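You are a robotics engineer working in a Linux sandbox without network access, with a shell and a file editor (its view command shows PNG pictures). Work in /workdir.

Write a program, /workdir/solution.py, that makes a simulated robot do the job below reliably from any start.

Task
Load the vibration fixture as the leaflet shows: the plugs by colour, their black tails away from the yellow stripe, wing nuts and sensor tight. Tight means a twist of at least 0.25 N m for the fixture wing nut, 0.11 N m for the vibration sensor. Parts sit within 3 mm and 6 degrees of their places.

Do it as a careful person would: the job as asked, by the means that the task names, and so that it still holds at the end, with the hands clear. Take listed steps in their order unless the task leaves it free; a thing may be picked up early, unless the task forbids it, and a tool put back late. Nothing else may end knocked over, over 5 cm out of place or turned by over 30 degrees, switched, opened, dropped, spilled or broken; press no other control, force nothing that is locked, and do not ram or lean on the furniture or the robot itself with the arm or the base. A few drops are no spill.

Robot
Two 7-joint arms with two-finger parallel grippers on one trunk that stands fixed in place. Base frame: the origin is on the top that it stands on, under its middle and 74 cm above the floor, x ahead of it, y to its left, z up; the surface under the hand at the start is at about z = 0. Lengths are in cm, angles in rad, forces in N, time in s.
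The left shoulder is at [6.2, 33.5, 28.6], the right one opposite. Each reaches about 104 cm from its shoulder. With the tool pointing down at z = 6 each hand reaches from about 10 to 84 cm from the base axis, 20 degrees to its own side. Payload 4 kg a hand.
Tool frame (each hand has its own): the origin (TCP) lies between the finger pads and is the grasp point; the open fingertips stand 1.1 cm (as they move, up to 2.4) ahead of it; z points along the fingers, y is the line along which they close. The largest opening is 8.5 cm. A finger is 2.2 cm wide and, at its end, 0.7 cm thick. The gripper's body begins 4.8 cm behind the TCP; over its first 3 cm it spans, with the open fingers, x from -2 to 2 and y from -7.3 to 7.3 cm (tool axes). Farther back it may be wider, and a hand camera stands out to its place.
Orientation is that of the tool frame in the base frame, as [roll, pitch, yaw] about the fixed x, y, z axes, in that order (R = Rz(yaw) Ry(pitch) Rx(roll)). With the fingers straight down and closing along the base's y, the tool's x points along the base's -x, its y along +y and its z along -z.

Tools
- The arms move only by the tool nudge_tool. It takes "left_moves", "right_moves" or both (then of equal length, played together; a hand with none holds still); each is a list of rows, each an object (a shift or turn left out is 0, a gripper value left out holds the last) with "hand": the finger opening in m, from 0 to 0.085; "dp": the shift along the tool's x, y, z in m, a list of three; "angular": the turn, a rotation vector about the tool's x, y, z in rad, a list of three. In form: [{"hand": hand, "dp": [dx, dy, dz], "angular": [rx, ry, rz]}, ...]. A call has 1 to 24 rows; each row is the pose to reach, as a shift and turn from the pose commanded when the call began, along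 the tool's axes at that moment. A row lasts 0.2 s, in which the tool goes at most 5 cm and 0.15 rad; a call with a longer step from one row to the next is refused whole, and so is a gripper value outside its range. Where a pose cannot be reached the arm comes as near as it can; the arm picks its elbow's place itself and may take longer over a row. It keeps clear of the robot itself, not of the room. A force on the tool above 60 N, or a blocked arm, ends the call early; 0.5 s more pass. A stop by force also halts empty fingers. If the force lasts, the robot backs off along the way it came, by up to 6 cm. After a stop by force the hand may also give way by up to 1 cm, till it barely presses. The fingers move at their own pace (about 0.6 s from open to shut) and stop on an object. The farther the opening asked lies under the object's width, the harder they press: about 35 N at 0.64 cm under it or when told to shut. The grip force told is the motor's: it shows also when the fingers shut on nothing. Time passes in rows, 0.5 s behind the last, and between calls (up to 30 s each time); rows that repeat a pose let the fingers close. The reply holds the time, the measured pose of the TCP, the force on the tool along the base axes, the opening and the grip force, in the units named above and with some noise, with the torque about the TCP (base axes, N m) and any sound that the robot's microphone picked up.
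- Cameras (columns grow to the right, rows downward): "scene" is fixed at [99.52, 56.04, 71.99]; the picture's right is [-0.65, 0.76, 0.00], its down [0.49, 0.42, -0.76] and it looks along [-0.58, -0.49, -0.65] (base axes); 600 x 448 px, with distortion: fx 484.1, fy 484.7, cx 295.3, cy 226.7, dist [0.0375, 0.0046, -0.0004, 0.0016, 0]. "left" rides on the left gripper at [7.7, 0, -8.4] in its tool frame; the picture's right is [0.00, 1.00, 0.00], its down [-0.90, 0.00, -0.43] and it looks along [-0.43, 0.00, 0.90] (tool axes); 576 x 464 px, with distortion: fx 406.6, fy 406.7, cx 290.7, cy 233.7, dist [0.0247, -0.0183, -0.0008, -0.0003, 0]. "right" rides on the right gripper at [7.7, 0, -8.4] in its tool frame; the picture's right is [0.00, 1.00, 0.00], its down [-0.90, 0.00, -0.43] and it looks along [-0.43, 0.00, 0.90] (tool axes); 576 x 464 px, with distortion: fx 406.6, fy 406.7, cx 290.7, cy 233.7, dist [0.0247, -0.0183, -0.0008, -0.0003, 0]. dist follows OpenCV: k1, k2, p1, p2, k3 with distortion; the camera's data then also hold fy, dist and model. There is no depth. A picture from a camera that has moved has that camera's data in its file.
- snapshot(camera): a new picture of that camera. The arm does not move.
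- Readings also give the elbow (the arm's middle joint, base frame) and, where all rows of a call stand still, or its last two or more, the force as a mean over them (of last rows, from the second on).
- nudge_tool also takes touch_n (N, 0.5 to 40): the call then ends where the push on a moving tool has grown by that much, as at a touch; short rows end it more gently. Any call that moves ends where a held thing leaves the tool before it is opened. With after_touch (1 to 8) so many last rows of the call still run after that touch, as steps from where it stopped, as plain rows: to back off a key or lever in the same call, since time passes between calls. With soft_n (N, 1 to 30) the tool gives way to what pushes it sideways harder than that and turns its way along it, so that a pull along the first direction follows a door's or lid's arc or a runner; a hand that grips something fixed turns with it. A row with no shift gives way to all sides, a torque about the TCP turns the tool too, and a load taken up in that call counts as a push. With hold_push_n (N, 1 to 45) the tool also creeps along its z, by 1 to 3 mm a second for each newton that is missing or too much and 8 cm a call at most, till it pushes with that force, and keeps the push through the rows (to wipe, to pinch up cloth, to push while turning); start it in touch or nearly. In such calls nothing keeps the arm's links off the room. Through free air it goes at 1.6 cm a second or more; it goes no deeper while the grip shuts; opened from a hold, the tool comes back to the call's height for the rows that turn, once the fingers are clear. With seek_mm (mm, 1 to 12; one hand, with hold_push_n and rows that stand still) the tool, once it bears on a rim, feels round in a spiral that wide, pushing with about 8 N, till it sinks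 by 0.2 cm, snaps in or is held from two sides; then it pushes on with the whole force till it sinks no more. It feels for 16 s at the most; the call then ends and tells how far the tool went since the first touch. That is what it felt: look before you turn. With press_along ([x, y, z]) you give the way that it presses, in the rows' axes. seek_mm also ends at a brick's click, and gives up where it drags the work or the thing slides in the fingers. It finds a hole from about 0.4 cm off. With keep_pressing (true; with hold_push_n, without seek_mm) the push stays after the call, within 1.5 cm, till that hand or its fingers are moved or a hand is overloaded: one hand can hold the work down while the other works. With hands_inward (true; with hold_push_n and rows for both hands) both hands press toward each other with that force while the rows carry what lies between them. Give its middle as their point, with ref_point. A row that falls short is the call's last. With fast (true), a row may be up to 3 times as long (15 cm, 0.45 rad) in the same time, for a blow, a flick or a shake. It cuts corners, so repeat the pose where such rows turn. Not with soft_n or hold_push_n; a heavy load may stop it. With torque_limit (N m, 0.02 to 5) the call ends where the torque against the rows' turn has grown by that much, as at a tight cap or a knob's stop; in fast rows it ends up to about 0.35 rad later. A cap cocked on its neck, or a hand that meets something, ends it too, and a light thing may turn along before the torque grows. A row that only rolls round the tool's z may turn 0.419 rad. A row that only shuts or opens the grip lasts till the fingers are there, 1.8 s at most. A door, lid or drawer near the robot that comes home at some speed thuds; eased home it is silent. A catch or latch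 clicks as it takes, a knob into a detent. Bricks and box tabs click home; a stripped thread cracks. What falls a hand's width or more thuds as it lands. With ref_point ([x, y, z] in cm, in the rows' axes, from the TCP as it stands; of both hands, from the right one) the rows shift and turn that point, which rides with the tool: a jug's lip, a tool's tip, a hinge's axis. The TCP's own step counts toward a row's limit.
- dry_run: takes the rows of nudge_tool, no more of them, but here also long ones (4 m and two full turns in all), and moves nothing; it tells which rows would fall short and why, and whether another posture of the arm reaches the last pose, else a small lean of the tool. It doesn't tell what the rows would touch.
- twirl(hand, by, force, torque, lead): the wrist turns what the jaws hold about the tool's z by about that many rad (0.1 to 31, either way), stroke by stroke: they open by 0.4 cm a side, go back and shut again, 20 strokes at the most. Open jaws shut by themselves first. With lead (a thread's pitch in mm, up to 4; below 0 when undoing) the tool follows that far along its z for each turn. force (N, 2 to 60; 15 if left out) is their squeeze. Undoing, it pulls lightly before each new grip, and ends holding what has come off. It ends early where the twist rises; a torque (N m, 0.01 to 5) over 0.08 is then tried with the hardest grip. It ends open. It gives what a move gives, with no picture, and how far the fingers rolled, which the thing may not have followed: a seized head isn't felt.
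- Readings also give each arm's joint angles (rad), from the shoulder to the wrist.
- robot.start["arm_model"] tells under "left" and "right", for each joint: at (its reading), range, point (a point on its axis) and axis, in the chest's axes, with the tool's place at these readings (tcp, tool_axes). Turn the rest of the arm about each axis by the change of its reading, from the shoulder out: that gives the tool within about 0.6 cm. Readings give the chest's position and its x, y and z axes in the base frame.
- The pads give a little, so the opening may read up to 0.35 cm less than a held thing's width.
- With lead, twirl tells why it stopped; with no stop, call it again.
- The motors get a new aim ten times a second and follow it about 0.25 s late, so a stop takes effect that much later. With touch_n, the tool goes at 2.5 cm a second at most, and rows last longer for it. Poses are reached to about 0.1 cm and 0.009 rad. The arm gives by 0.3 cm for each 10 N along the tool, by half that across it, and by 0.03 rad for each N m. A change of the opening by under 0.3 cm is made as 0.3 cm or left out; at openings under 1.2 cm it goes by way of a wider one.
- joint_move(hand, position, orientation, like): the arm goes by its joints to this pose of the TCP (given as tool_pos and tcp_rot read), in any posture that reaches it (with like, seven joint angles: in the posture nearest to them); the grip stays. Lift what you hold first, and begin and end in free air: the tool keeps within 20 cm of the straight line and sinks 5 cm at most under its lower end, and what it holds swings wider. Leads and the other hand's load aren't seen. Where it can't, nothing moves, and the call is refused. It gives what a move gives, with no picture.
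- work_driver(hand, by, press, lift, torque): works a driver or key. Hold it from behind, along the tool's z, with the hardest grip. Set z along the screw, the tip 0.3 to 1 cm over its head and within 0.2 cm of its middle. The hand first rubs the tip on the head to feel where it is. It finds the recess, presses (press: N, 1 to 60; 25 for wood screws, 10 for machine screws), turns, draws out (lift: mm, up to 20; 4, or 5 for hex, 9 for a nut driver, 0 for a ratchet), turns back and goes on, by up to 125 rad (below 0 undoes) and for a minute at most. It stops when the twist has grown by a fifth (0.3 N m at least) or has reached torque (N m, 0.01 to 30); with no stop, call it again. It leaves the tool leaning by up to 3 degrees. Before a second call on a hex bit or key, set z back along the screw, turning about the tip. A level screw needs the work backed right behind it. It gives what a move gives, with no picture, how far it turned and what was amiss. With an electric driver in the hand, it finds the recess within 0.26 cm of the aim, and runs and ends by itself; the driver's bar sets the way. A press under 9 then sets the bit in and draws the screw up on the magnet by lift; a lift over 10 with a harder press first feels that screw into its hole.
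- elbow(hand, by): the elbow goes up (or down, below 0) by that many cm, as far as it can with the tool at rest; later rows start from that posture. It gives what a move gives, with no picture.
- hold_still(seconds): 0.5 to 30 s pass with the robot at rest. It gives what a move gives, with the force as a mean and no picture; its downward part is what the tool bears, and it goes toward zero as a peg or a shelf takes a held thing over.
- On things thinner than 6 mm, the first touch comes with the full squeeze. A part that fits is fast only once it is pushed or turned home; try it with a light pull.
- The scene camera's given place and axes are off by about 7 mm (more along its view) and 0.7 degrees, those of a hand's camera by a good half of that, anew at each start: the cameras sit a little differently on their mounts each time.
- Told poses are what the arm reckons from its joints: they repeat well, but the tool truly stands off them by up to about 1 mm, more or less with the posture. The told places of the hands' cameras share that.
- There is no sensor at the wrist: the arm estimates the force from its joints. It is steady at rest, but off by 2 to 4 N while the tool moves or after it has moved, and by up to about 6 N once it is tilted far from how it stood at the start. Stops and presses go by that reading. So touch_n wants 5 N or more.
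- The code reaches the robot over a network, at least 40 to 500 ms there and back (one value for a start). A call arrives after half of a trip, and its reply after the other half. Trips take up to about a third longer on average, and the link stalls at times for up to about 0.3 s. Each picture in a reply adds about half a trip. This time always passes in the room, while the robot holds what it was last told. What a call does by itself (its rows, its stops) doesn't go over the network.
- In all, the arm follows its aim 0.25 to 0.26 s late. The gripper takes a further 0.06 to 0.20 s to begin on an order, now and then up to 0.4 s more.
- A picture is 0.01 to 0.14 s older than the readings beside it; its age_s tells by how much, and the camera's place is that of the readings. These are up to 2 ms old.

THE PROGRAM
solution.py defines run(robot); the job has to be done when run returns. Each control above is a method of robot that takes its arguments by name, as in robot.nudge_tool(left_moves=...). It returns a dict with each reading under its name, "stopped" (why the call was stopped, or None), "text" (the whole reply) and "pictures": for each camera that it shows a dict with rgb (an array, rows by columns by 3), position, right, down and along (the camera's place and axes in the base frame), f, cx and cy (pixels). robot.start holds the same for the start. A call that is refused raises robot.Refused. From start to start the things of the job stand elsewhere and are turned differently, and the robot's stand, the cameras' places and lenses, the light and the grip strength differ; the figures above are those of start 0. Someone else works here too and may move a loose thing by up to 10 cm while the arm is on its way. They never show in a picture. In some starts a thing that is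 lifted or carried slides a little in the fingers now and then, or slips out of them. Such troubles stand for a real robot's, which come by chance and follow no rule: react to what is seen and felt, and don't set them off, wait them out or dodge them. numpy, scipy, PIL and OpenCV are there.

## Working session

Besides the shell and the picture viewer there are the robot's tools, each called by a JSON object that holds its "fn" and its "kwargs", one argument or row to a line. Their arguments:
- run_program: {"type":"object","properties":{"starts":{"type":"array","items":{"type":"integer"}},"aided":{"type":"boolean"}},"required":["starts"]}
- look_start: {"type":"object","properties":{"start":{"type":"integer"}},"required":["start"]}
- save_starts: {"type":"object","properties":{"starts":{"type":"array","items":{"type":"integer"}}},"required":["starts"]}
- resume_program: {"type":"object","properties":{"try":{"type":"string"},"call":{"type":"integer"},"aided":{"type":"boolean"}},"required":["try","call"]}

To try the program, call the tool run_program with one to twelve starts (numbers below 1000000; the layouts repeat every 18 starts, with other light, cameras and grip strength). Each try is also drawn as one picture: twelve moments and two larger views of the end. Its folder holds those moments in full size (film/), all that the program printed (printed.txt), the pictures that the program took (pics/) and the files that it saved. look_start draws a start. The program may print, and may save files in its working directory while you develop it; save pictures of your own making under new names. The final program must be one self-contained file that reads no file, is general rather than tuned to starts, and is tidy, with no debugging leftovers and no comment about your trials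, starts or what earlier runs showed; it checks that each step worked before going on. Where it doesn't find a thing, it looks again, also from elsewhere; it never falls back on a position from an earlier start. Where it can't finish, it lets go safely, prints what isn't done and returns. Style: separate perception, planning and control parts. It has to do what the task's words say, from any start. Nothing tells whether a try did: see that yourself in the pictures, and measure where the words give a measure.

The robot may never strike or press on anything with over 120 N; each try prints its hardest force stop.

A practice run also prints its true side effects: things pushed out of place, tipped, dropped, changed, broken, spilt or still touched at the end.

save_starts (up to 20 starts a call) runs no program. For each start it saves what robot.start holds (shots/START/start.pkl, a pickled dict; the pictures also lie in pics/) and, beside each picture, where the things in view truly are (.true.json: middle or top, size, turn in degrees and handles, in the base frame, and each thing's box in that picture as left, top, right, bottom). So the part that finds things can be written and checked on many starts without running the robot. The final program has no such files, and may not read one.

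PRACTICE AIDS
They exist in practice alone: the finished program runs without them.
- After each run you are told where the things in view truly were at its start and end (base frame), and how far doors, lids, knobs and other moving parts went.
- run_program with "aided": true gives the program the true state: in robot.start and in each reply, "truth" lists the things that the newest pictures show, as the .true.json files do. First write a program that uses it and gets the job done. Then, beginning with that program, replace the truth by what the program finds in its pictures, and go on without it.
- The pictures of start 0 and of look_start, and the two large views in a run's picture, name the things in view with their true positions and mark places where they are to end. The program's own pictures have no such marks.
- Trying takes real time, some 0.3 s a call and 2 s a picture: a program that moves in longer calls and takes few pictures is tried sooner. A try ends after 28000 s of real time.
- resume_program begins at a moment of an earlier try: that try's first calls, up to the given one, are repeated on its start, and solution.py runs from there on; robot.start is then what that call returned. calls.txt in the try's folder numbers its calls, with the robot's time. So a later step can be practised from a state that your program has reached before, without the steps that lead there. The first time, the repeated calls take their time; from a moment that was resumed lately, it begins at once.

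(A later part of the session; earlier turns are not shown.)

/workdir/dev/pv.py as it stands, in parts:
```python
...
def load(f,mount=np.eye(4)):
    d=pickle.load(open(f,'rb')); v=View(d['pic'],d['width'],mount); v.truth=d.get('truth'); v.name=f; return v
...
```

```bash
cd /workdir && cmp solution.py final_v2.py && cat > /tmp/ends.py <<'P'
import numpy as np
# base | saddles(2) | plugs (colour,x,y,z,yaw) | bar | nuts(2) | sensor
D={
2000:"52.9 8.2 -107|52.9 8.2 3.2 73,52.9 8.3 6.8 -107|b 55.4 12.2 3.6 -107,o 52.7 3.5 7.2 -107,g 55.4 12.4 7.2 -107,g 52.7 3.4 3.6 -107,b 54.1 8.0 7.2 -107,o 54.1 7.8 3.6 -106|52.8 8.3 9.6 73|55.4 16.7 10.9,50.3 -0.2 10.9|52.8 8.3 11.4 -166",
2001:"51.9 7.4 170|51.9 7.5 3.2 -10,51.9 7.5 6.8 170|b 51.8 6.3 7.2 170,o 47.2 7.1 7.2 170,g 47.2 7.1 3.6 170,g 56.3 5.4 7.2 170,b 56.2 5.5 3.6 170,o 51.7 6.3 3.6 170|52.0 7.5 9.6 170|60.6 5.9 10.9,43.2 9.0 10.9|52.0 7.5 11.4 140",
2002:"48.0 5.0 180|48.0 5.1 3.2 180,48.0 5.1 6.8 0|b 52.6 3.8 3.6 179,o 43.5 3.8 7.2 179,g 43.4 3.9 3.6 179,g 52.6 3.8 7.2 180,b 48.1 3.8 7.2 180,o 48.0 3.8 3.6 180|48.1 5.0 9.6 0|56.8 5.0 10.9,39.2 5.0 10.9|48.1 5.0 11.4 120",
2003:"51.6 19.5 114|51.7 19.6 6.8 -66,51.7 19.6 3.2 -66|b 52.5 14.8 3.6 114,o 50.6 19.1 3.6 114,g 52.4 14.9 7.2 114,g 48.7 23.3 3.6 114,b 50.5 19.0 7.2 114,o 48.6 23.2 7.2 114|51.7 19.5 9.6 -66|55.2 11.5 10.9,48.0 27.6 10.9|51.7 19.5 11.4 145",
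2004:"45.3 17.3 64|45.4 17.3 3.2 -115,45.4 17.4 6.8 64|b 42.3 13.7 3.6 65,o 44.3 17.8 3.6 65,g 42.3 13.7 7.2 65,g 46.3 22.0 3.6 65,b 44.3 17.9 7.2 64,o 46.3 22.1 7.2 65|45.4 17.3 9.6 -116|41.5 9.4 10.9,49.1 25.3 10.9|45.4 17.3 11.4 125",
2005:"45.6 2.0 -176|45.7 2.0 3.2 4,45.7 2.0 6.8 -176|b 50.4 1.1 3.6 -176,o 41.1 0.5 7.2 -177,g 50.3 1.1 7.2 -176,g 41.2 0.5 3.6 -177,b 45.7 0.8 7.2 -177,o 45.7 0.8 3.6 -177|45.5 2.0 9.6 -176|36.8 1.4 10.9,54.4 2.5 10.9|45.5 2.0 11.4 64",
2006:"48.0 16.2 -101|48.0 16.3 3.2 -101,48.0 16.3 6.8 -101|b 49.3 16.0 7.2 -100,o 48.3 11.6 7.2 -101,g 50.1 20.5 7.2 -101,g 48.4 11.5 3.6 -101,b 50.2 20.6 3.6 -101,o 49.3 16.0 3.6 -101|48.0 16.3 9.6 79|49.6 24.9 10.9,46.4 7.6 10.9|48.0 16.3 11.4 169",
2007:"48.0 5.1 180|48.0 5.0 3.2 180,48.0 5.1 6.8 180|b 52.6 3.8 3.6 -180,o 43.5 3.9 7.2 180,g 43.4 3.9 3.6 179,g 52.6 3.9 7.2 179,b 48.0 3.9 7.2 180,o 48.0 3.8 3.6 180|48.0 5.1 9.6 180|39.2 5.1 10.9,56.8 5.0 10.9|48.0 5.1 11.4 120",
2008:"50.0 13.6 -104|50.0 13.6 3.2 76,49.9 13.7 6.8 -104|b 52.2 17.7 3.6 -105,o 51.2 13.3 3.6 -104,g 52.2 17.9 7.2 -105,g 50.0 8.8 3.6 -105,b 51.1 13.5 7.2 -104,o 49.9 9.0 7.2 -104|49.9 13.7 9.6 76|52.1 22.2 10.9,47.8 5.1 10.9|49.9 13.7 11.4 -164",
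2009:"22.2 -15.1 -141|22.3 -15.1 6.8 40,22.1 -15.1 3.2 39|b 26.5 -13.1 3.6 -141,o 19.5 -19.1 7.2 -140,g 26.6 -13.1 7.2 -140,g 19.3 -18.9 3.6 -141,b 23.1 -16.1 7.2 -140,o 23.0 -16.1 3.6 -141|22.2 -15.2 9.6 39|15.4 -20.7 10.9,29.0 -9.5 10.9|22.2 -15.2 11.4 100",
2010:"47.8 12.4 -115|47.9 12.4 6.8 65,47.7 12.4 3.2 65|b 50.8 16.0 3.6 -115,o 48.8 11.9 3.6 -115,g 51.0 16.1 7.2 -115,g 46.9 7.7 3.6 -115,b 49.0 11.9 7.2 65,o 47.1 7.7 7.2 -115|47.8 12.5 9.6 65|51.5 20.4 10.9,44.1 4.4 10.9|47.8 12.5 11.4 65",
2011:"49.6 18.5 14|49.7 18.5 6.8 14,49.7 18.5 3.2 14|b 44.9 18.6 3.6 14,o 53.8 20.9 7.2 14,g 44.9 18.6 7.2 14,g 53.9 20.8 3.6 14,b 49.3 19.8 7.2 15,o 49.4 19.7 3.6 14|49.6 18.6 9.6 14|58.1 20.7 10.9,41.1 16.4 10.9|49.6 18.6 11.4 135",
2012:"19.6 -3.3 174|19.7 -3.3 6.8 174,19.7 -3.3 3.2 -6|b 19.6 -4.5 7.2 173,o 19.5 -4.5 3.6 173,g 24.1 -5.0 7.2 173,g 15.0 -3.9 3.6 174,b 24.1 -5.0 3.6 174,o 14.9 -4.0 7.2 173|19.7 -3.2 9.6 174|10.9 -2.3 10.9,28.3 -4.3 10.9|19.7 -3.2 11.4 83",
2013:"20.9 3.5 -28|20.8 3.4 3.2 -28,20.8 3.4 6.8 -28|b 21.4 4.5 7.2 -28,o 25.5 2.3 7.2 -28,g 17.3 6.6 7.2 -28,g 25.5 2.3 3.6 -28,b 17.2 6.7 3.6 -28,o 21.4 4.5 3.6 -28|20.8 3.5 9.6 152|28.6 -0.7 10.9,13.1 7.6 10.9|20.8 3.5 11.4 14",
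2014:"38.4 15.7 -101|38.4 15.7 3.2 79,38.3 15.7 6.8 -101|b 39.5 15.5 7.2 -100,o 39.6 15.5 3.6 -100,g 38.7 11.0 3.6 -100,g 40.3 20.0 7.2 -101,b 40.4 20.0 3.6 -100,o 38.6 11.0 7.2 -101|38.3 15.8 9.6 -101|40.0 24.3 10.9,36.7 7.0 10.9|38.3 15.8 11.4 20",
2015:"50.4 9.9 -117|50.4 9.9 3.2 63,50.4 9.9 6.8 -116|b 53.5 13.3 3.6 -117,o 51.4 9.3 3.6 -117,g 49.4 5.2 3.6 -117,g 53.5 13.4 7.2 -117,b 51.5 9.3 7.2 -116,o 49.4 5.2 7.2 -116|50.4 10.0 9.6 -117|54.4 17.8 10.9,46.4 2.1 10.9|50.4 10.0 11.4 63",
2016:"44.9 12.7 3|45.0 12.6 6.8 -178,45.0 12.6 3.2 3|b 40.3 13.7 3.6 3,o 49.5 14.0 7.2 2,g 40.3 13.6 7.2 2,g 49.5 14.1 3.6 3,b 44.9 13.8 7.2 2,o 45.0 13.8 3.6 3|44.9 12.6 9.6 -178|53.7 13.1 10.9,36.1 12.3 10.9|44.9 12.6 11.4 122",
2017:"50.3 19.0 -65|50.3 18.9 3.2 -65,50.2 19.0 6.8 115|b 49.5 23.6 3.6 -65,o 53.2 15.4 7.2 -65,g 49.3 23.7 7.2 -65,g 53.3 15.3 3.6 -65,b 51.3 19.5 7.2 -65,o 51.3 19.5 3.6 -65|50.3 19.0 9.6 -65|46.5 27.0 10.9,54.1 11.1 10.9|50.3 19.0 11.4 26"}
F=lambda s:list(map(float,s.split()))
for k,s in D.items():
    b,sad,pl,bar,nuts,sen=s.split('|'); bx,by,a=F(b); c,n=np.cos(np.radians(a)),np.sin(np.radians(a))
    loc=lambda p:np.array([c*(p[0]-bx)+n*(p[1]-by),-n*(p[0]-bx)+c*(p[1]-by),p[2]])
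    ang=lambda y,per:abs((y-a+per/2)%per-per/2); E=[];A=[];note=''
    for p,z in zip(sorted(map(F,sad.split(',')),key=lambda p:p[2])+[F(bar)],(3.2,6.8,9.6)): E.append(np.linalg.norm(loc(p)-(0,0,z)));A.append(ang(p[3],180))
    for t in pl.split(','):
        p=F(t[2:]); up=p[2]>5; E.append(np.linalg.norm(loc(p)-(4.6*(('gbo' if up else 'bog').index(t[0])-1),1.25,7.2 if up else 3.6)));A.append(ang(p[3],180))
        if ang(p[3],360)>90: note+=f' {t[0]}-plug reported reversed, middle on tail side y={loc(p)[1]:.2f}'
    for p,x in zip(sorted(map(loc,map(F,nuts.split(','))),key=lambda p:p[0]),(-8.8,8.8)): E.append(np.linalg.norm(p-(x,0,10.9)))
    p=F(sen); E.append(np.linalg.norm(loc(p)-(0,0,11.4)))
    print(k,f'worst {max(E)*10:.1f} mm {max(A):.0f} deg; sensor off its 30-deg grid {ang(p[3],30):.0f}',note)
P
python /tmp/ends.py; grep -l "Stopped" runs/04[23]_start*/printed.txt; echo "tries with slips: $(grep -l slipped runs/04[23]_start*/printed.txt | wc -l), slips: $(cat runs/04[23]_start*/printed.txt | grep -c slipped)"; tail -4 runs/043_start2010/calls.txt; ls runs/043_start2010/pics | tail -3
```

```text
2000 worst 1.7 mm 1 deg; sensor off its 30-deg grid 1 
2001 worst 1.8 mm 0 deg; sensor off its 30-deg grid 0 
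2002 worst 1.5 mm 1 deg; sensor off its 30-deg grid 0 
2003 worst 1.8 mm 0 deg; sensor off its 30-deg grid 1 
2004 worst 1.6 mm 1 deg; sensor off its 30-deg grid 1 
2005 worst 1.3 mm 1 deg; sensor off its 30-deg grid 0 
2006 worst 1.6 mm 1 deg; sensor off its 30-deg grid 0 
2007 worst 1.1 mm 1 deg; sensor off its 30-deg grid 0 
2008 worst 2.6 mm 1 deg; sensor off its 30-deg grid 0 
2009 worst 1.6 mm 1 deg; sensor off its 30-deg grid 1 
2010 worst 1.4 mm 0 deg; sensor off its 30-deg grid 0  b-plug reported reversed, middle on tail side y=1.30
2011 worst 1.4 mm 1 deg; sensor off its 30-deg grid 1 
2012 worst 1.9 mm 1 deg; sensor off its 30-deg grid 1 
2013 worst 2.3 mm 0 deg; sensor off its 30-deg grid 12 
2014 worst 2.1 mm 1 deg; sensor off its 30-deg grid 1 
2015 worst 1.7 mm 1 deg; sensor off its 30-deg grid 0 
2016 worst 2.2 mm 1 deg; sensor off its 30-deg grid 1 
2017 worst 1.9 mm 0 deg; sensor off its 30-deg grid 1 
tries with slips: 7, slips: 13
827 1557.5 s nudge_tool
828 1557.8 s snapshot
829 1561.9 s nudge_tool
830 1565.1 s nudge_tool
816_left.png
888_left.json
888_left.png
```

View /workdir/runs/043_start2010/film.png

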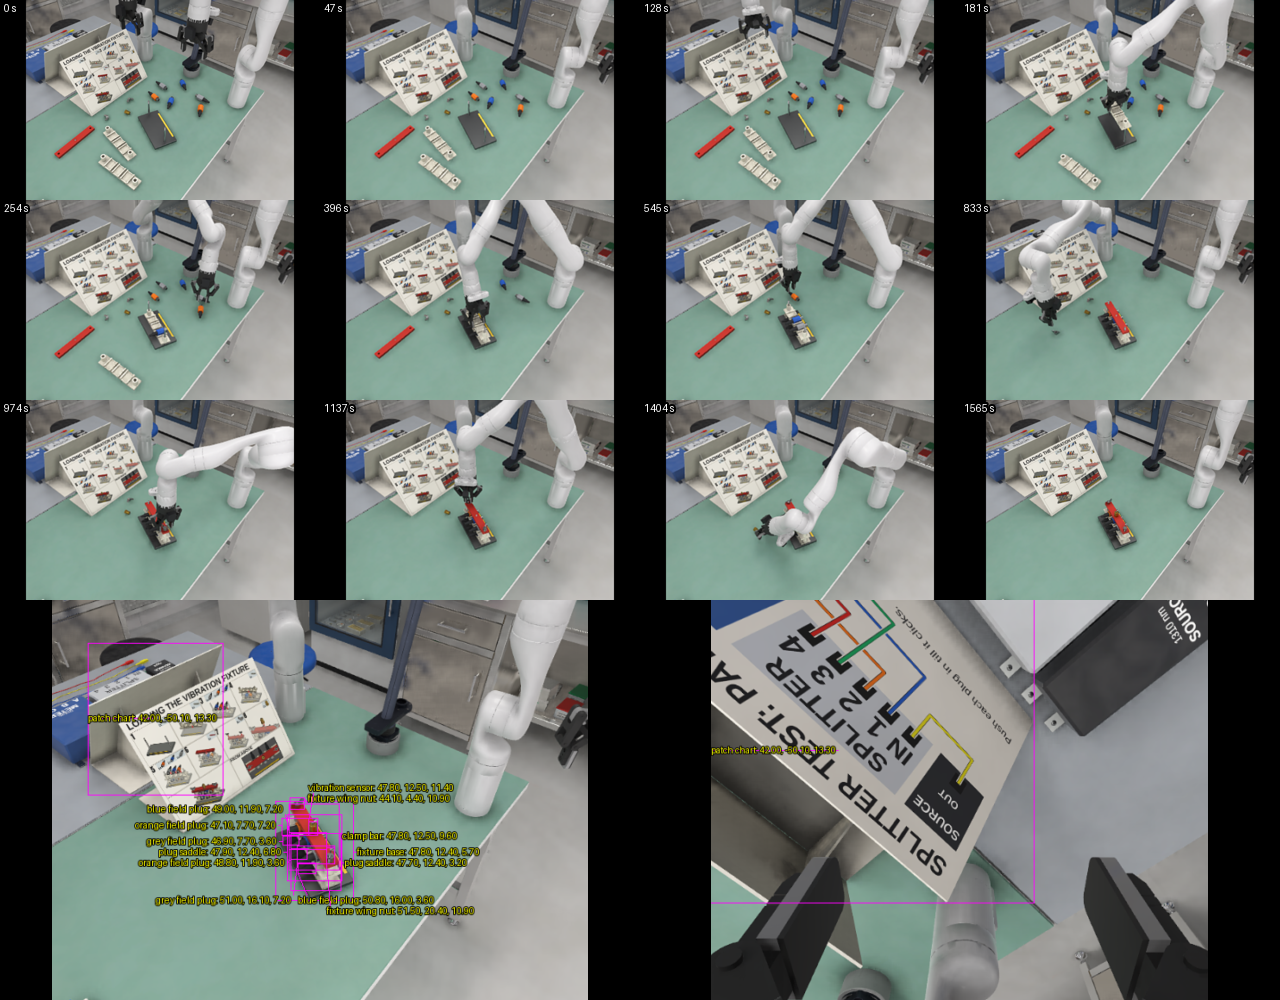

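```bash
cd /workdir && python - <<'P'
from PIL import Image
a=Image.open('runs/043_start2010/pics/888_left.png'); b=Image.open('runs/043_start2010/film/'+sorted(__import__('os').listdir('runs/043_start2010/film'))[-1])
print(a.size,b.size); w,h=b.size; b=b.crop((int(.36*w),int(.44*h),int(.62*w),int(.79*h))).resize((464,464),Image.LANCZOS)
o=Image.new('RGB',(576+464,464)); o.paste(a,(0,0)); o.paste(b,(576,0)); o.save('/tmp/z2010.png')
P
cat >> /tmp/ends.py <<'P'
R=[];S=[]
for k,s in D.items():
    b,sad,pl,*_=s.split('|'); bx,by,a=F(b); c,n=np.cos(np.radians(a)),np.sin(np.radians(a))
    loc=lambda p:np.array([c*(p[0]-bx)+n*(p[1]-by),-n*(p[0]-bx)+c*(p[1]-by),p[2]])
    S+=[loc(F(t))[:2] for t in sad.split(',')]
    for t in pl.split(','):
        p=F(t[2:]); R.append(loc(p)[:2]-(4.6*(('gbo' if p[2]>5 else 'bog').index(t[0])-1),0))
R=np.array(R);S=np.array(S);print('plugs',R.mean(0).round(3),R.std(0).round(3),R.min(0).round(2),R.max(0).round(2));print('saddles',S.mean(0).round(3),S.std(0).round(3),abs(S).max(0).round(2))
for y0 in (1.2,1.25,1.3): print(y0,np.sort(np.linalg.norm(R-(0,y0),axis=1))[-5:].round(2))
P
python /tmp/ends.py | tail -5; tail -22 runs/043_start2013/calls.txt | tr '\n' ';' | sed 's/ s nudge_tool//g'; echo; python - <<'P'
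import json,glob
f=sorted(glob.glob('/workdir/shots/0/pics/*scene*.true.json')+glob.glob('/workdir/shots/0/*scene*.true.json'))[0]
d=json.load(open(f)); d=d if isinstance(d,list) else d.get('things',d)
print([u for u in d if 'blue' in u['name']][0])
P
```

```text
(576, 464) (640, 400)
plugs [-0.007  1.183] [0.071 0.076] [-0.17  1.02] [0.16 1.41]
saddles [-0.002 -0.046] [0.068 0.062] [0.13 0.14]
1.2 [0.19 0.2  0.2  0.21 0.22]
1.25 [0.21 0.22 0.23 0.23 0.26]
1.3 [0.26 0.26 0.27 0.27 0.31]
649 1216.7;650 1218.1;651 1219.2;652 1220.5;653 1221.9;654 1222.9;655 1224.0;656 1225.5;657 1227.0;658 1228.0;659 1229.1;660 1230.6;661 1231.8;662 1233.0;663 1234.0;664 1234.2 s snapshot;665 1238.9;666 1239.9;667 1240.8;668 1248.5 s joint_move;669 1249.4;670 1254.5 s joint_move;
{'name': 'blue field plug', 'centre': [24.3, 7.6, 1.4], 'size': [2.8, 8.7, 2.8], 'yaw': -169.0, 'tilt': 0, 'foot_top_z': [0.0, 2.8], 'box': [334, 197, 371, 215]}
```

View /tmp/z2010.png

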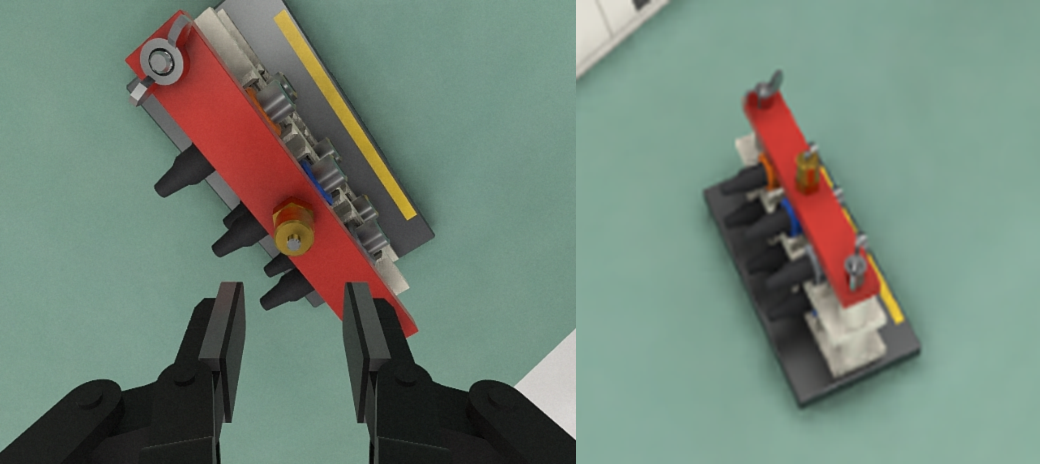

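```bash
cd /workdir && cmp solution.py final_v2.py && echo same && ls runs/043* && ls runs/043*/*2013* 2>/dev/null | head -30; cat /tmp/ends.py
```

```text
same
runs/043_start2009:
calls.txt
film
film.png
pics
printed.txt
solution.py

runs/043_start2010:
calls.txt
film
film.png
pics
printed.txt
solution.py

runs/043_start2011:
calls.txt
film
film.png
pics
printed.txt
solution.py

runs/043_start2012:
calls.txt
film
film.png
pics
printed.txt
solution.py

runs/043_start2013:
calls.txt
film
film.png
pics
printed.txt
solution.py

runs/043_start2014:
calls.txt
film
film.png
pics
printed.txt
solution.py

runs/043_start2015:
calls.txt
film
film.png
pics
printed.txt
solution.py

runs/043_start2016:
calls.txt
film
film.png
pics
printed.txt
solution.py

runs/043_start2017:
calls.txt
film
film.png
pics
printed.txt
solution.py
import numpy as np
# base | saddles(2) | plugs (colour,x,y,z,yaw) | bar | nuts(2) | sensor
D={
2000:"52.9 8.2 -107|52.9 8.2 3.2 73,52.9 8.3 6.8 -107|b 55.4 12.2 3.6 -107,o 52.7 3.5 7.2 -107,g 55.4 12.4 7.2 -107,g 52.7 3.4 3.6 -107,b 54.1 8.0 7.2 -107,o 54.1 7.8 3.6 -106|52.8 8.3 9.6 73|55.4 16.7 10.9,50.3 -0.2 10.9|52.8 8.3 11.4 -166",
2001:"51.9 7.4 170|51.9 7.5 3.2 -10,51.9 7.5 6.8 170|b 51.8 6.3 7.2 170,o 47.2 7.1 7.2 170,g 47.2 7.1 3.6 170,g 56.3 5.4 7.2 170,b 56.2 5.5 3.6 170,o 51.7 6.3 3.6 170|52.0 7.5 9.6 170|60.6 5.9 10.9,43.2 9.0 10.9|52.0 7.5 11.4 140",
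2002:"48.0 5.0 180|48.0 5.1 3.2 180,48.0 5.1 6.8 0|b 52.6 3.8 3.6 179,o 43.5 3.8 7.2 179,g 43.4 3.9 3.6 179,g 52.6 3.8 7.2 180,b 48.1 3.8 7.2 180,o 48.0 3.8 3.6 180|48.1 5.0 9.6 0|56.8 5.0 10.9,39.2 5.0 10.9|48.1 5.0 11.4 120",
2003:"51.6 19.5 114|51.7 19.6 6.8 -66,51.7 19.6 3.2 -66|b 52.5 14.8 3.6 114,o 50.6 19.1 3.6 114,g 52.4 14.9 7.2 114,g 48.7 23.3 3.6 114,b 50.5 19.0 7.2 114,o 48.6 23.2 7.2 114|51.7 19.5 9.6 -66|55.2 11.5 10.9,48.0 27.6 10.9|51.7 19.5 11.4 145",
2004:"45.3 17.3 64|45.4 17.3 3.2 -115,45.4 17.4 6.8 64|b 42.3 13.7 3.6 65,o 44.3 17.8 3.6 65,g 42.3 13.7 7.2 65,g 46.3 22.0 3.6 65,b 44.3 17.9 7.2 64,o 46.3 22.1 7.2 65|45.4 17.3 9.6 -116|41.5 9.4 10.9,49.1 25.3 10.9|45.4 17.3 11.4 125",
2005:"45.6 2.0 -176|45.7 2.0 3.2 4,45.7 2.0 6.8 -176|b 50.4 1.1 3.6 -176,o 41.1 0.5 7.2 -177,g 50.3 1.1 7.2 -176,g 41.2 0.5 3.6 -177,b 45.7 0.8 7.2 -177,o 45.7 0.8 3.6 -177|45.5 2.0 9.6 -176|36.8 1.4 10.9,54.4 2.5 10.9|45.5 2.0 11.4 64",
2006:"48.0 16.2 -101|48.0 16.3 3.2 -101,48.0 16.3 6.8 -101|b 49.3 16.0 7.2 -100,o 48.3 11.6 7.2 -101,g 50.1 20.5 7.2 -101,g 48.4 11.5 3.6 -101,b 50.2 20.6 3.6 -101,o 49.3 16.0 3.6 -101|48.0 16.3 9.6 79|49.6 24.9 10.9,46.4 7.6 10.9|48.0 16.3 11.4 169",
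2007:"48.0 5.1 180|48.0 5.0 3.2 180,48.0 5.1 6.8 180|b 52.6 3.8 3.6 -180,o 43.5 3.9 7.2 180,g 43.4 3.9 3.6 179,g 52.6 3.9 7.2 179,b 48.0 3.9 7.2 180,o 48.0 3.8 3.6 180|48.0 5.1 9.6 180|39.2 5.1 10.9,56.8 5.0 10.9|48.0 5.1 11.4 120",
2008:"50.0 13.6 -104|50.0 13.6 3.2 76,49.9 13.7 6.8 -104|b 52.2 17.7 3.6 -105,o 51.2 13.3 3.6 -104,g 52.2 17.9 7.2 -105,g 50.0 8.8 3.6 -105,b 51.1 13.5 7.2 -104,o 49.9 9.0 7.2 -104|49.9 13.7 9.6 76|52.1 22.2 10.9,47.8 5.1 10.9|49.9 13.7 11.4 -164",
2009:"22.2 -15.1 -141|22.3 -15.1 6.8 40,22.1 -15.1 3.2 39|b 26.5 -13.1 3.6 -141,o 19.5 -19.1 7.2 -140,g 26.6 -13.1 7.2 -140,g 19.3 -18.9 3.6 -141,b 23.1 -16.1 7.2 -140,o 23.0 -16.1 3.6 -141|22.2 -15.2 9.6 39|15.4 -20.7 10.9,29.0 -9.5 10.9|22.2 -15.2 11.4 100",
2010:"47.8 12.4 -115|47.9 12.4 6.8 65,47.7 12.4 3.2 65|b 50.8 16.0 3.6 -115,o 48.8 11.9 3.6 -115,g 51.0 16.1 7.2 -115,g 46.9 7.7 3.6 -115,b 49.0 11.9 7.2 65,o 47.1 7.7 7.2 -115|47.8 12.5 9.6 65|51.5 20.4 10.9,44.1 4.4 10.9|47.8 12.5 11.4 65",
2011:"49.6 18.5 14|49.7 18.5 6.8 14,49.7 18.5 3.2 14|b 44.9 18.6 3.6 14,o 53.8 20.9 7.2 14,g 44.9 18.6 7.2 14,g 53.9 20.8 3.6 14,b 49.3 19.8 7.2 15,o 49.4 19.7 3.6 14|49.6 18.6 9.6 14|58.1 20.7 10.9,41.1 16.4 10.9|49.6 18.6 11.4 135",
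2012:"19.6 -3.3 174|19.7 -3.3 6.8 174,19.7 -3.3 3.2 -6|b 19.6 -4.5 7.2 173,o 19.5 -4.5 3.6 173,g 24.1 -5.0 7.2 173,g 15.0 -3.9 3.6 174,b 24.1 -5.0 3.6 174,o 14.9 -4.0 7.2 173|19.7 -3.2 9.6 174|10.9 -2.3 10.9,28.3 -4.3 10.9|19.7 -3.2 11.4 83",
2013:"20.9 3.5 -28|20.8 3.4 3.2 -28,20.8 3.4 6.8 -28|b 21.4 4.5 7.2 -28,o 25.5 2.3 7.2 -28,g 17.3 6.6 7.2 -28,g 25.5 2.3 3.6 -28,b 17.2 6.7 3.6 -28,o 21.4 4.5 3.6 -28|20.8 3.5 9.6 152|28.6 -0.7 10.9,13.1 7.6 10.9|20.8 3.5 11.4 14",
2014:"38.4 15.7 -101|38.4 15.7 3.2 79,38.3 15.7 6.8 -101|b 39.5 15.5 7.2 -100,o 39.6 15.5 3.6 -100,g 38.7 11.0 3.6 -100,g 40.3 20.0 7.2 -101,b 40.4 20.0 3.6 -100,o 38.6 11.0 7.2 -101|38.3 15.8 9.6 -101|40.0 24.3 10.9,36.7 7.0 10.9|38.3 15.8 11.4 20",
2015:"50.4 9.9 -117|50.4 9.9 3.2 63,50.4 9.9 6.8 -116|b 53.5 13.3 3.6 -117,o 51.4 9.3 3.6 -117,g 49.4 5.2 3.6 -117,g 53.5 13.4 7.2 -117,b 51.5 9.3 7.2 -116,o 49.4 5.2 7.2 -116|50.4 10.0 9.6 -117|54.4 17.8 10.9,46.4 2.1 10.9|50.4 10.0 11.4 63",
2016:"44.9 12.7 3|45.0 12.6 6.8 -178,45.0 12.6 3.2 3|b 40.3 13.7 3.6 3,o 49.5 14.0 7.2 2,g 40.3 13.6 7.2 2,g 49.5 14.1 3.6 3,b 44.9 13.8 7.2 2,o 45.0 13.8 3.6 3|44.9 12.6 9.6 -178|53.7 13.1 10.9,36.1 12.3 10.9|44.9 12.6 11.4 122",
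2017:"50.3 19.0 -65|50.3 18.9 3.2 -65,50.2 19.0 6.8 115|b 49.5 23.6 3.6 -65,o 53.2 15.4 7.2 -65,g 49.3 23.7 7.2 -65,g 53.3 15.3 3.6 -65,b 51.3 19.5 7.2 -65,o 51.3 19.5 3.6 -65|50.3 19.0 9.6 -65|46.5 27.0 10.9,54.1 11.1 10.9|50.3 19.0 11.4 26"}
F=lambda s:list(map(float,s.split()))
for k,s in D.items():
    b,sad,pl,bar,nuts,sen=s.split('|'); bx,by,a=F(b); c,n=np.cos(np.radians(a)),np.sin(np.radians(a))
    loc=lambda p:np.array([c*(p[0]-bx)+n*(p[1]-by),-n*(p[0]-bx)+c*(p[1]-by),p[2]])
    ang=lambda y,per:abs((y-a+per/2)%per-per/2); E=[];A=[];note=''
    for p,z in zip(sorted(map(F,sad.split(',')),key=lambda p:p[2])+[F(bar)],(3.2,6.8,9.6)): E.append(np.linalg.norm(loc(p)-(0,0,z)));A.append(ang(p[3],180))
    for t in pl.split(','):
        p=F(t[2:]); up=p[2]>5; E.append(np.linalg.norm(loc(p)-(4.6*(('gbo' if up else 'bog').index(t[0])-1),1.25,7.2 if up else 3.6)));A.append(ang(p[3],180))
        if ang(p[3],360)>90: note+=f' {t[0]}-plug reported reversed, middle on tail side y={loc(p)[1]:.2f}'
    for p,x in zip(sorted(map(loc,map(F,nuts.split(','))),key=lambda p:p[0]),(-8.8,8.8)): E.append(np.linalg.norm(p-(x,0,10.9)))
    p=F(sen); E.append(np.linalg.norm(loc(p)-(0,0,11.4)))
    print(k,f'worst {max(E)*10:.1f} mm {max(A):.0f} deg; sensor off its 30-deg grid {ang(p[3],30):.0f}',note)
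R=[];S=[]
for k,s in D.items():
    b,sad,pl,*_=s.split('|'); bx,by,a=F(b); c,n=np.cos(np.radians(a)),np.sin(np.radians(a))
    loc=lambda p:np.array([c*(p[0]-bx)+n*(p[1]-by),-n*(p[0]-bx)+c*(p[1]-by),p[2]])
    S+=[loc(F(t))[:2] for t in sad.split(',')]
    for t in pl.split(','):
        p=F(t[2:]); R.append(loc(p)[:2]-(4.6*(('gbo' if p[2]>5 else 'bog').index(t[0])-1),0))
R=np.array(R);S=np.array(S);print('plugs',R.mean(0).round(3),R.std(0).round(3),R.min(0).round(2),R.max(0).round(2));print('saddles',S.mean(0).round(3),S.std(0).round(3),abs(S).max(0).round(2))
for y0 in (1.2,1.25,1.3): print(y0,np.sort(np.linalg.norm(R-(0,y0),axis=1))[-5:].round(2))
```

```bash
cd /workdir && cat src/4b_work.py
```

```text
SURVEY = {'left': [(72, 16), (54, 28), (42, 8), (24, 26), (18, 2)],
          'right': [(20, -22), (30, -50), (42, -28), (66, -6)]}
CALIBRATION_VIEWS = ((30, -2, 0.35), (25, -1, 0.35), (36, 0, 0.0), (30, 0, 0.5), (25, 1, 0.35), (30, 2, 0.35))
SAFE_HEIGHT = 38.0
FAINT_TWIST = 0.1


class Worker:
    """The skills of the two arms: looking round, picking, putting down, mounting and screwing."""

    def __init__(self, robot):
        self.robot = robot
        self.arms = [Arm(robot, 'left'), Arm(robot, 'right')]
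        self.scene = Scene()
        self.planner = Planner(self.scene, self.arms)
        self.active = None

    # Moving about

    def rest_pose(self, arm):
        outward = np.sign(arm.reach.shoulder[1])
        return shift(30, 55 * outward, 42) @ about_z(PI + 0.73 * outward) @ DOWN

    def clear_away(self):
        """Takes both hands up and out of the way."""
        for arm in self.arms:
            arm.move(raised(arm.aim, max(42 - arm.aim[2, 3], 0)))
            self.swing_home(arm)

    def swing_home(self, arm):
        """Brings a lifted hand to its rest, with all joints at ease; by rows first, if the joints find no way."""
        rest = self.rest_pose(arm)
        if arm.swing_to(rest):
            poses = self.planner.space(arm, arm.width, arm.load, arm.holds).route(arm.aim, rest)
            if poses and not arm.follow(poses):
                arm.swing_to(rest)

    def park(self):
        if self.active is not None:
            self.travel(self.active, self.rest_pose(self.active), 8.5)
            if self.active.swivel > 0.8:
                self.swing_home(self.active)
            self.active = None

    def wind_up(self):
        """Sets down whatever is still held, and takes the hands clear."""
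        for arm in self.arms:
            if arm.load is not None:
                self.let_go(arm)
        self.park()

    def travel(self, arm, goal, opening=None):
        """Brings an arm to a pose by a clear way, after parking the other."""
        if arm is not self.active:
            self.park()
            self.active = arm
        for attempt in range(4):
            space = self.planner.space(arm, max(arm.width, opening or 0), arm.load, arm.holds)
            poses = space.route(arm.aim, goal)
            stopped = arm.follow(poses, opening, trust=min(0.3 + 0.1 * len(poses), 0.8)) if poses else 'no clear way'
            if not stopped and not attempt and arm.swivel > 2.2:
                stopped = 'the shoulder turned over'
            if not stopped:
                arm.raise_elbow()
                return
            if not poses and opening is not None and arm.width > opening + 0.3:
                arm.grip(opening)
            elif attempt or stopped != 'fell short':
                self.withdraw(arm)
        raise Trouble(f'the {arm.side} arm could not get to its place ({stopped})')

    def withdraw(self, arm):
        """Lifts the hand clear, toward the shoulder where it must, and swings the arm to its rest."""
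        inward = unit((arm.reach.shoulder - place_of(arm.aim)) * (1, 1, 0))
        for height in (min(arm.aim[2, 3] + 10, SAFE_HEIGHT), SAFE_HEIGHT):
            lifted = [frame(inward * way) @ raised(arm.aim, max(height - arm.aim[2, 3], 0)) for way in range(0, 25, 3)]
            arm.move(next((pose for pose in lifted if arm.reach.posture(pose)), lifted[0]))
        self.swing_home(arm)

    # Looking round

    def view_of(self, arm, target, distance, turned=0.0, slanted=0.0):
        """A list with one picture of a spot, or an empty one if the arm can't get a look at it."""
        for tool in self.planner.viewpoints(arm, np.r_[target[:2], 0], distance, turned, slanted)[:4]:
            if self.planner.space(arm, 8.5, arm.load, arm.holds).route(arm.aim, tool):
                with suppress(Trouble):
                    self.travel(arm, tool, None if arm.load else 8.5)
                    return [arm.look()]
        return []

    def survey(self, round_number):
        """Pictures of the whole table; each further round looks from other places."""
        offset = np.array([(0, 0), (7, 7), (-7, -7)][round_number % 3])
        views = {arm: [view for spot in SURVEY[arm.side] for view in self.view_of(arm, spot + offset, 50, round_number)]
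                 for arm in self.arms}
        self.scene.take_stock(sum(views.values(), []))
        return views

    def get_bearings(self):
        """Finds the kit, and how each camera sits on its hand."""
        views = {arm: [] for arm in self.arms}
        for round_number in range(3):
            for arm, more in self.survey(round_number).items():
                views[arm] += more
            if not self.scene.missing():
                break
        if {BASE, LEAFLET} & set(self.scene.missing()):
            raise Trouble('the fixture base or the leaflet was not found')
        for arm in reversed(self.arms):
            self.calibrate(arm)
            for view in views[arm]:
                view.remount(arm.mount)
        self.scene.sharpen(sum(views.values(), []))

    def calibrate(self, arm):
        base = self.scene.base
        for _ in range(3):
            views = [view for way in CALIBRATION_VIEWS for view in self.view_of(arm, base.middle, *way)]
            mount, support = calibrate(views, base, self.scene.besides(base)) if len(views) > 3 else (None, 0.0)
            if support > 0.4:
                arm.mount = mount
                return
            self.find_fixture(arm)
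        raise Trouble(f'the {arm.side} camera could not be calibrated on the fixture base')

    def find_fixture(self, arm):
        """Looks for the fixture from farther off, in case it was moved."""
        for view in self.view_of(arm, self.scene.base.middle, 45):
            self.scene.track_fixture(view, search=True)

    def search(self, arm, thing, likely=()):
        """Looks for a thing that was moved or has fallen: from three sides, then all over the table."""
        self.scene.things.remove(thing)
        lookers = sorted(self.arms, key=lambda other: other is not arm)
        for looker, (spot, distance) in itertools.product(lookers, ((thing.middle, 32), (self.scene.base.middle, 40))):
            views = [view for turned, slanted in ((0, 0), (1.8, 0.5), (-1.8, 0.5))
                     for view in self.view_of(looker, spot, distance, turned, slanted)]
            if len(views) > 1 and self.scene.relocate(views, thing, spot, likely):
                return
        for round_number in range(3):
            if thing.shape in self.scene.missing():
                self.survey(round_number)

    def inspect(self, arm, thing):
        """Measures a loose thing from the hand's present pose; tells whether it is still about where it was."""
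        views, expected = [arm.look()], thing.middle
        if thing.shape is NUT or not thing.on_mat:
            space = self.planner.space(arm, arm.width)
            for tool in [tool for tool in (arm.aim @ shift(y=4), arm.aim @ shift(y=-4)) if space.allows(tool, 0.5)][:1]:
                arm.move(tool)
                views.append(arm.look())
        if self.scene.recognise(views, thing):
            return True
        self.search(arm, thing)
        return thing in self.scene.things and np.linalg.norm(thing.middle - expected) < 0.5

    # Picking and putting down

    def pick(self, transfer):
        """Grips a thing from the hover above it and lifts it; tells whether it is in the hand."""
        arm, grip, thing, tool, lift = transfer.arm, transfer.grip, transfer.thing, transfer.pick, transfer.lift
        self.travel(arm, tool @ shift(z=-3.2), grip.opening)
        if grip.by_tips:
            reached = 0.3 < arm.feel(raised(tool, -0.9)) < 1.1
            arm.move(raised(arm.aim, -0.02))
        else:
            reached = arm.feel(tool) < 0.25
        if reached:
            arm.grip(grip.width - 0.6 if grip.by_tips else 0)
        if reached and (0.3 if grip.rough else grip.width - 0.3) < arm.width < grip.width + 0.35:
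            beside = place_of(inverse(arm.pose) @ tool) * (not grip.by_tips)
            arm.holds = shift(beside[0], 0, beside[2]) @ grip.holds
            if thing.on_mat:
                arm.load = thing
                arm.move(lift @ arm.aim, stride=1.5)
                return True
            if transfer.in_place:
                arm.load = thing
                arm.feel(raised(arm.aim, -0.6))
                return True
            if self.work_free(arm, thing, lift):
                return True
        arm.release(grip.opening)
        arm.move(arm.aim @ shift(z=-HOVER))
        return False

    def work_free(self, arm, thing, lift):
        """Lifts a fallen part with care; tells whether it came free."""
        start, arm.load = arm.aim, thing
        if arm.feel(lift @ start, 20.0) < 0.5:
            return True
        arm.feel(start)
        return False

    def put_down(self, transfer):
        """Sets what the hand holds on the mat, lets go and backs off."""
        arm, thing, grip = transfer.arm, transfer.thing, transfer.grip
        place = transfer.goal @ inverse(arm.holds)
        self.travel(arm, raised(place, transfer.lead))
        arm.feel(raised(place, -0.8), 5.0)
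        arm.release(grip.opening + 0.6)
        arm.move(arm.aim @ shift(z=-5) if grip.rough else raised(arm.aim, 5))
        thing.pose, thing.rest = transfer.outcome.pose, transfer.outcome.rest
        thing.stopovers.append(place_of(thing.floor))

    def push_out(self, shove):
        """Pushes a part along with shut fingers, gently, and backs off."""
        arm = shove.arm
        self.travel(arm, shove.start @ shift(z=-HOVER), 0.0)
        if arm.feel(shove.start) < 0.3:
            arm.feel(shove.way @ arm.aim, 12.0)
        arm.move(arm.aim @ shift(z=-HOVER))

    def let_go(self, arm):
        """Sets down what the hand holds on whatever is right under it."""
        opening = arm.width + 1.3
        with suppress(Slipped):
            arm.feel(raised(arm.aim, -0.5 - arm.load.boxes.lowest().min()), 5.0)
        arm.release(opening)
        arm.move(raised(arm.aim, 8))

    # Mounting

    def sight(self, transfer, seat):
        """Carries the part over its seat, and measures the fixture and the part's place in the fingers."""
        arm, thing = transfer.arm, transfer.thing
        for _ in range(3):
            self.travel(arm, raised(seat(), transfer.lead) @ inverse(arm.holds))
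            view = arm.look()
            thing.pose = view.tool @ arm.holds
            if not self.scene.track_held(view, thing):
                raise Trouble(f'the {thing.shape.name} is not seen in the fingers')
            arm.holds = inverse(view.tool) @ thing.pose
            if self.scene.track_fixture(view):
                return view
            self.find_fixture(arm)
        raise Trouble('the fixture is not seen where it was')

    def align(self, arm, pose):
        """Brings the held part down to a pose, again and again till the arm's readings put it there."""
        tool, half_length = pose @ inverse(arm.holds), STUD_X if arm.load.shape in BEAMS else 0.0
        for attempt in range(4):
            if attempt:
                arm.move(raised(tool, 0.6))
            arm.follow(straight(arm.aim, tool, stride=0.6) + [tool], trust=0.7)
            reached = arm.pose @ arm.holds
            miss, twist = (place_of(pose) - place_of(reached))[:2], wrap(yaw_of(pose) - yaw_of(reached))
            if np.linalg.norm(miss) + abs(twist) * half_length < 0.06 + 0.004 * half_length + 0.015 * attempt:
                return

    def slide_on(self, arm, seat):
        """Lowers a saddle or the bar over both studs; tells whether it got down to its seat."""
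        self.align(arm, raised(seat, STUD_TOP + 0.5 - seat[2, 3]))
        goal = raised(seat, -0.5) @ inverse(arm.holds)
        for force in (6.0, 10.0, 14.0):
            arm.feel(goal, force)
            height = arm.load.pose[2, 3]
            if height < seat[2, 3] + 0.3:
                return True
            if height > STUD_TOP - 0.5:
                break
        return False

    def lay_in(self, arm, seat):
        """Lowers a plug into its pocket; tells whether it got down between the ribs."""
        self.align(arm, raised(seat, 1.4))
        return arm.feel(raised(seat, -0.05) @ inverse(arm.holds), 5.0) < 0.65

    def start_on(self, arm, seat):
        """Sets a nut or the sensor on its stud; tells whether the stud went into it."""
        thread = THREADS[arm.load.shape]
        self.align(arm, raised(seat, thread.stud + 0.6))
        touched = arm.feel(raised(seat, thread.entry - 0.5) @ inverse(arm.holds)) > 0.1
        return touched and arm.load.pose[2, 3] < seat[2, 3] + (thread.entry + thread.stud) / 2

    def screw_down(self, arm, seat, stroke):
        """Turns a started part stroke by stroke; tells whether it became tight."""
        thread, arm.load = THREADS[arm.load.shape], None
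        centred = frame(place_of(arm.pose @ arm.holds), arm.aim[:3, :3])
        arm.move(raised(arm.aim, 0.1))
        lowest, sink = (seat @ inverse(arm.holds))[2, 3], thread.pitch * stroke / (2 * PI)
        for number in range(int((thread.entry + 0.5) / sink)):
            step = 0.4 if (number + 1) * sink < 0.75 * thread.entry else 0.2
            if self.turn_on(arm, thread, stroke, step, np.clip(arm.aim[2, 3] - lowest, 0, sink)):
                return True
            arm.roll(-max(rolled(centred, arm.aim), 0.01), 0.4)
            arm.move(raised(centred, arm.aim[2, 3] - centred[2, 3]))
            arm.grip(0)
            if arm.width < 1.0:
                break
        return False

    def turn_on(self, arm, thread, stroke, step, sink):
        """One stroke, ending with open fingers; at each sign of twist it tries whether the part is tight."""
        start, left = arm.aim, stroke
        for attempt in range(4):
            if attempt:
                arm.grip(0)
            stopped = 'torque' in (arm.roll(left, step, sink * left / stroke, torque_limit=thread.stop_twist) or '')
            twisted = arm.let_off(thread.opening) > FAINT_TWIST
            if (stopped or twisted) and self.proves_tight(arm, thread):
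                return True
            left = stroke - rolled(start, arm.aim)
            if not stopped or left < 0.03:
                break
        return False

    def proves_tight(self, arm, thread):
        """Turns on in small steps till the part bears the proof twist twice running, or is felt to turn freely."""
        before = None
        for _ in range(7):
            arm.grip(0)
            arm.roll(0.04, 0.04)
            twist = arm.let_off(thread.opening)
            if before is not None and min(before, twist) > thread.proof_twist:
                return True
            if before is not None and max(before, twist) < FAINT_TWIST:
                break
            before = twist
        return False
```

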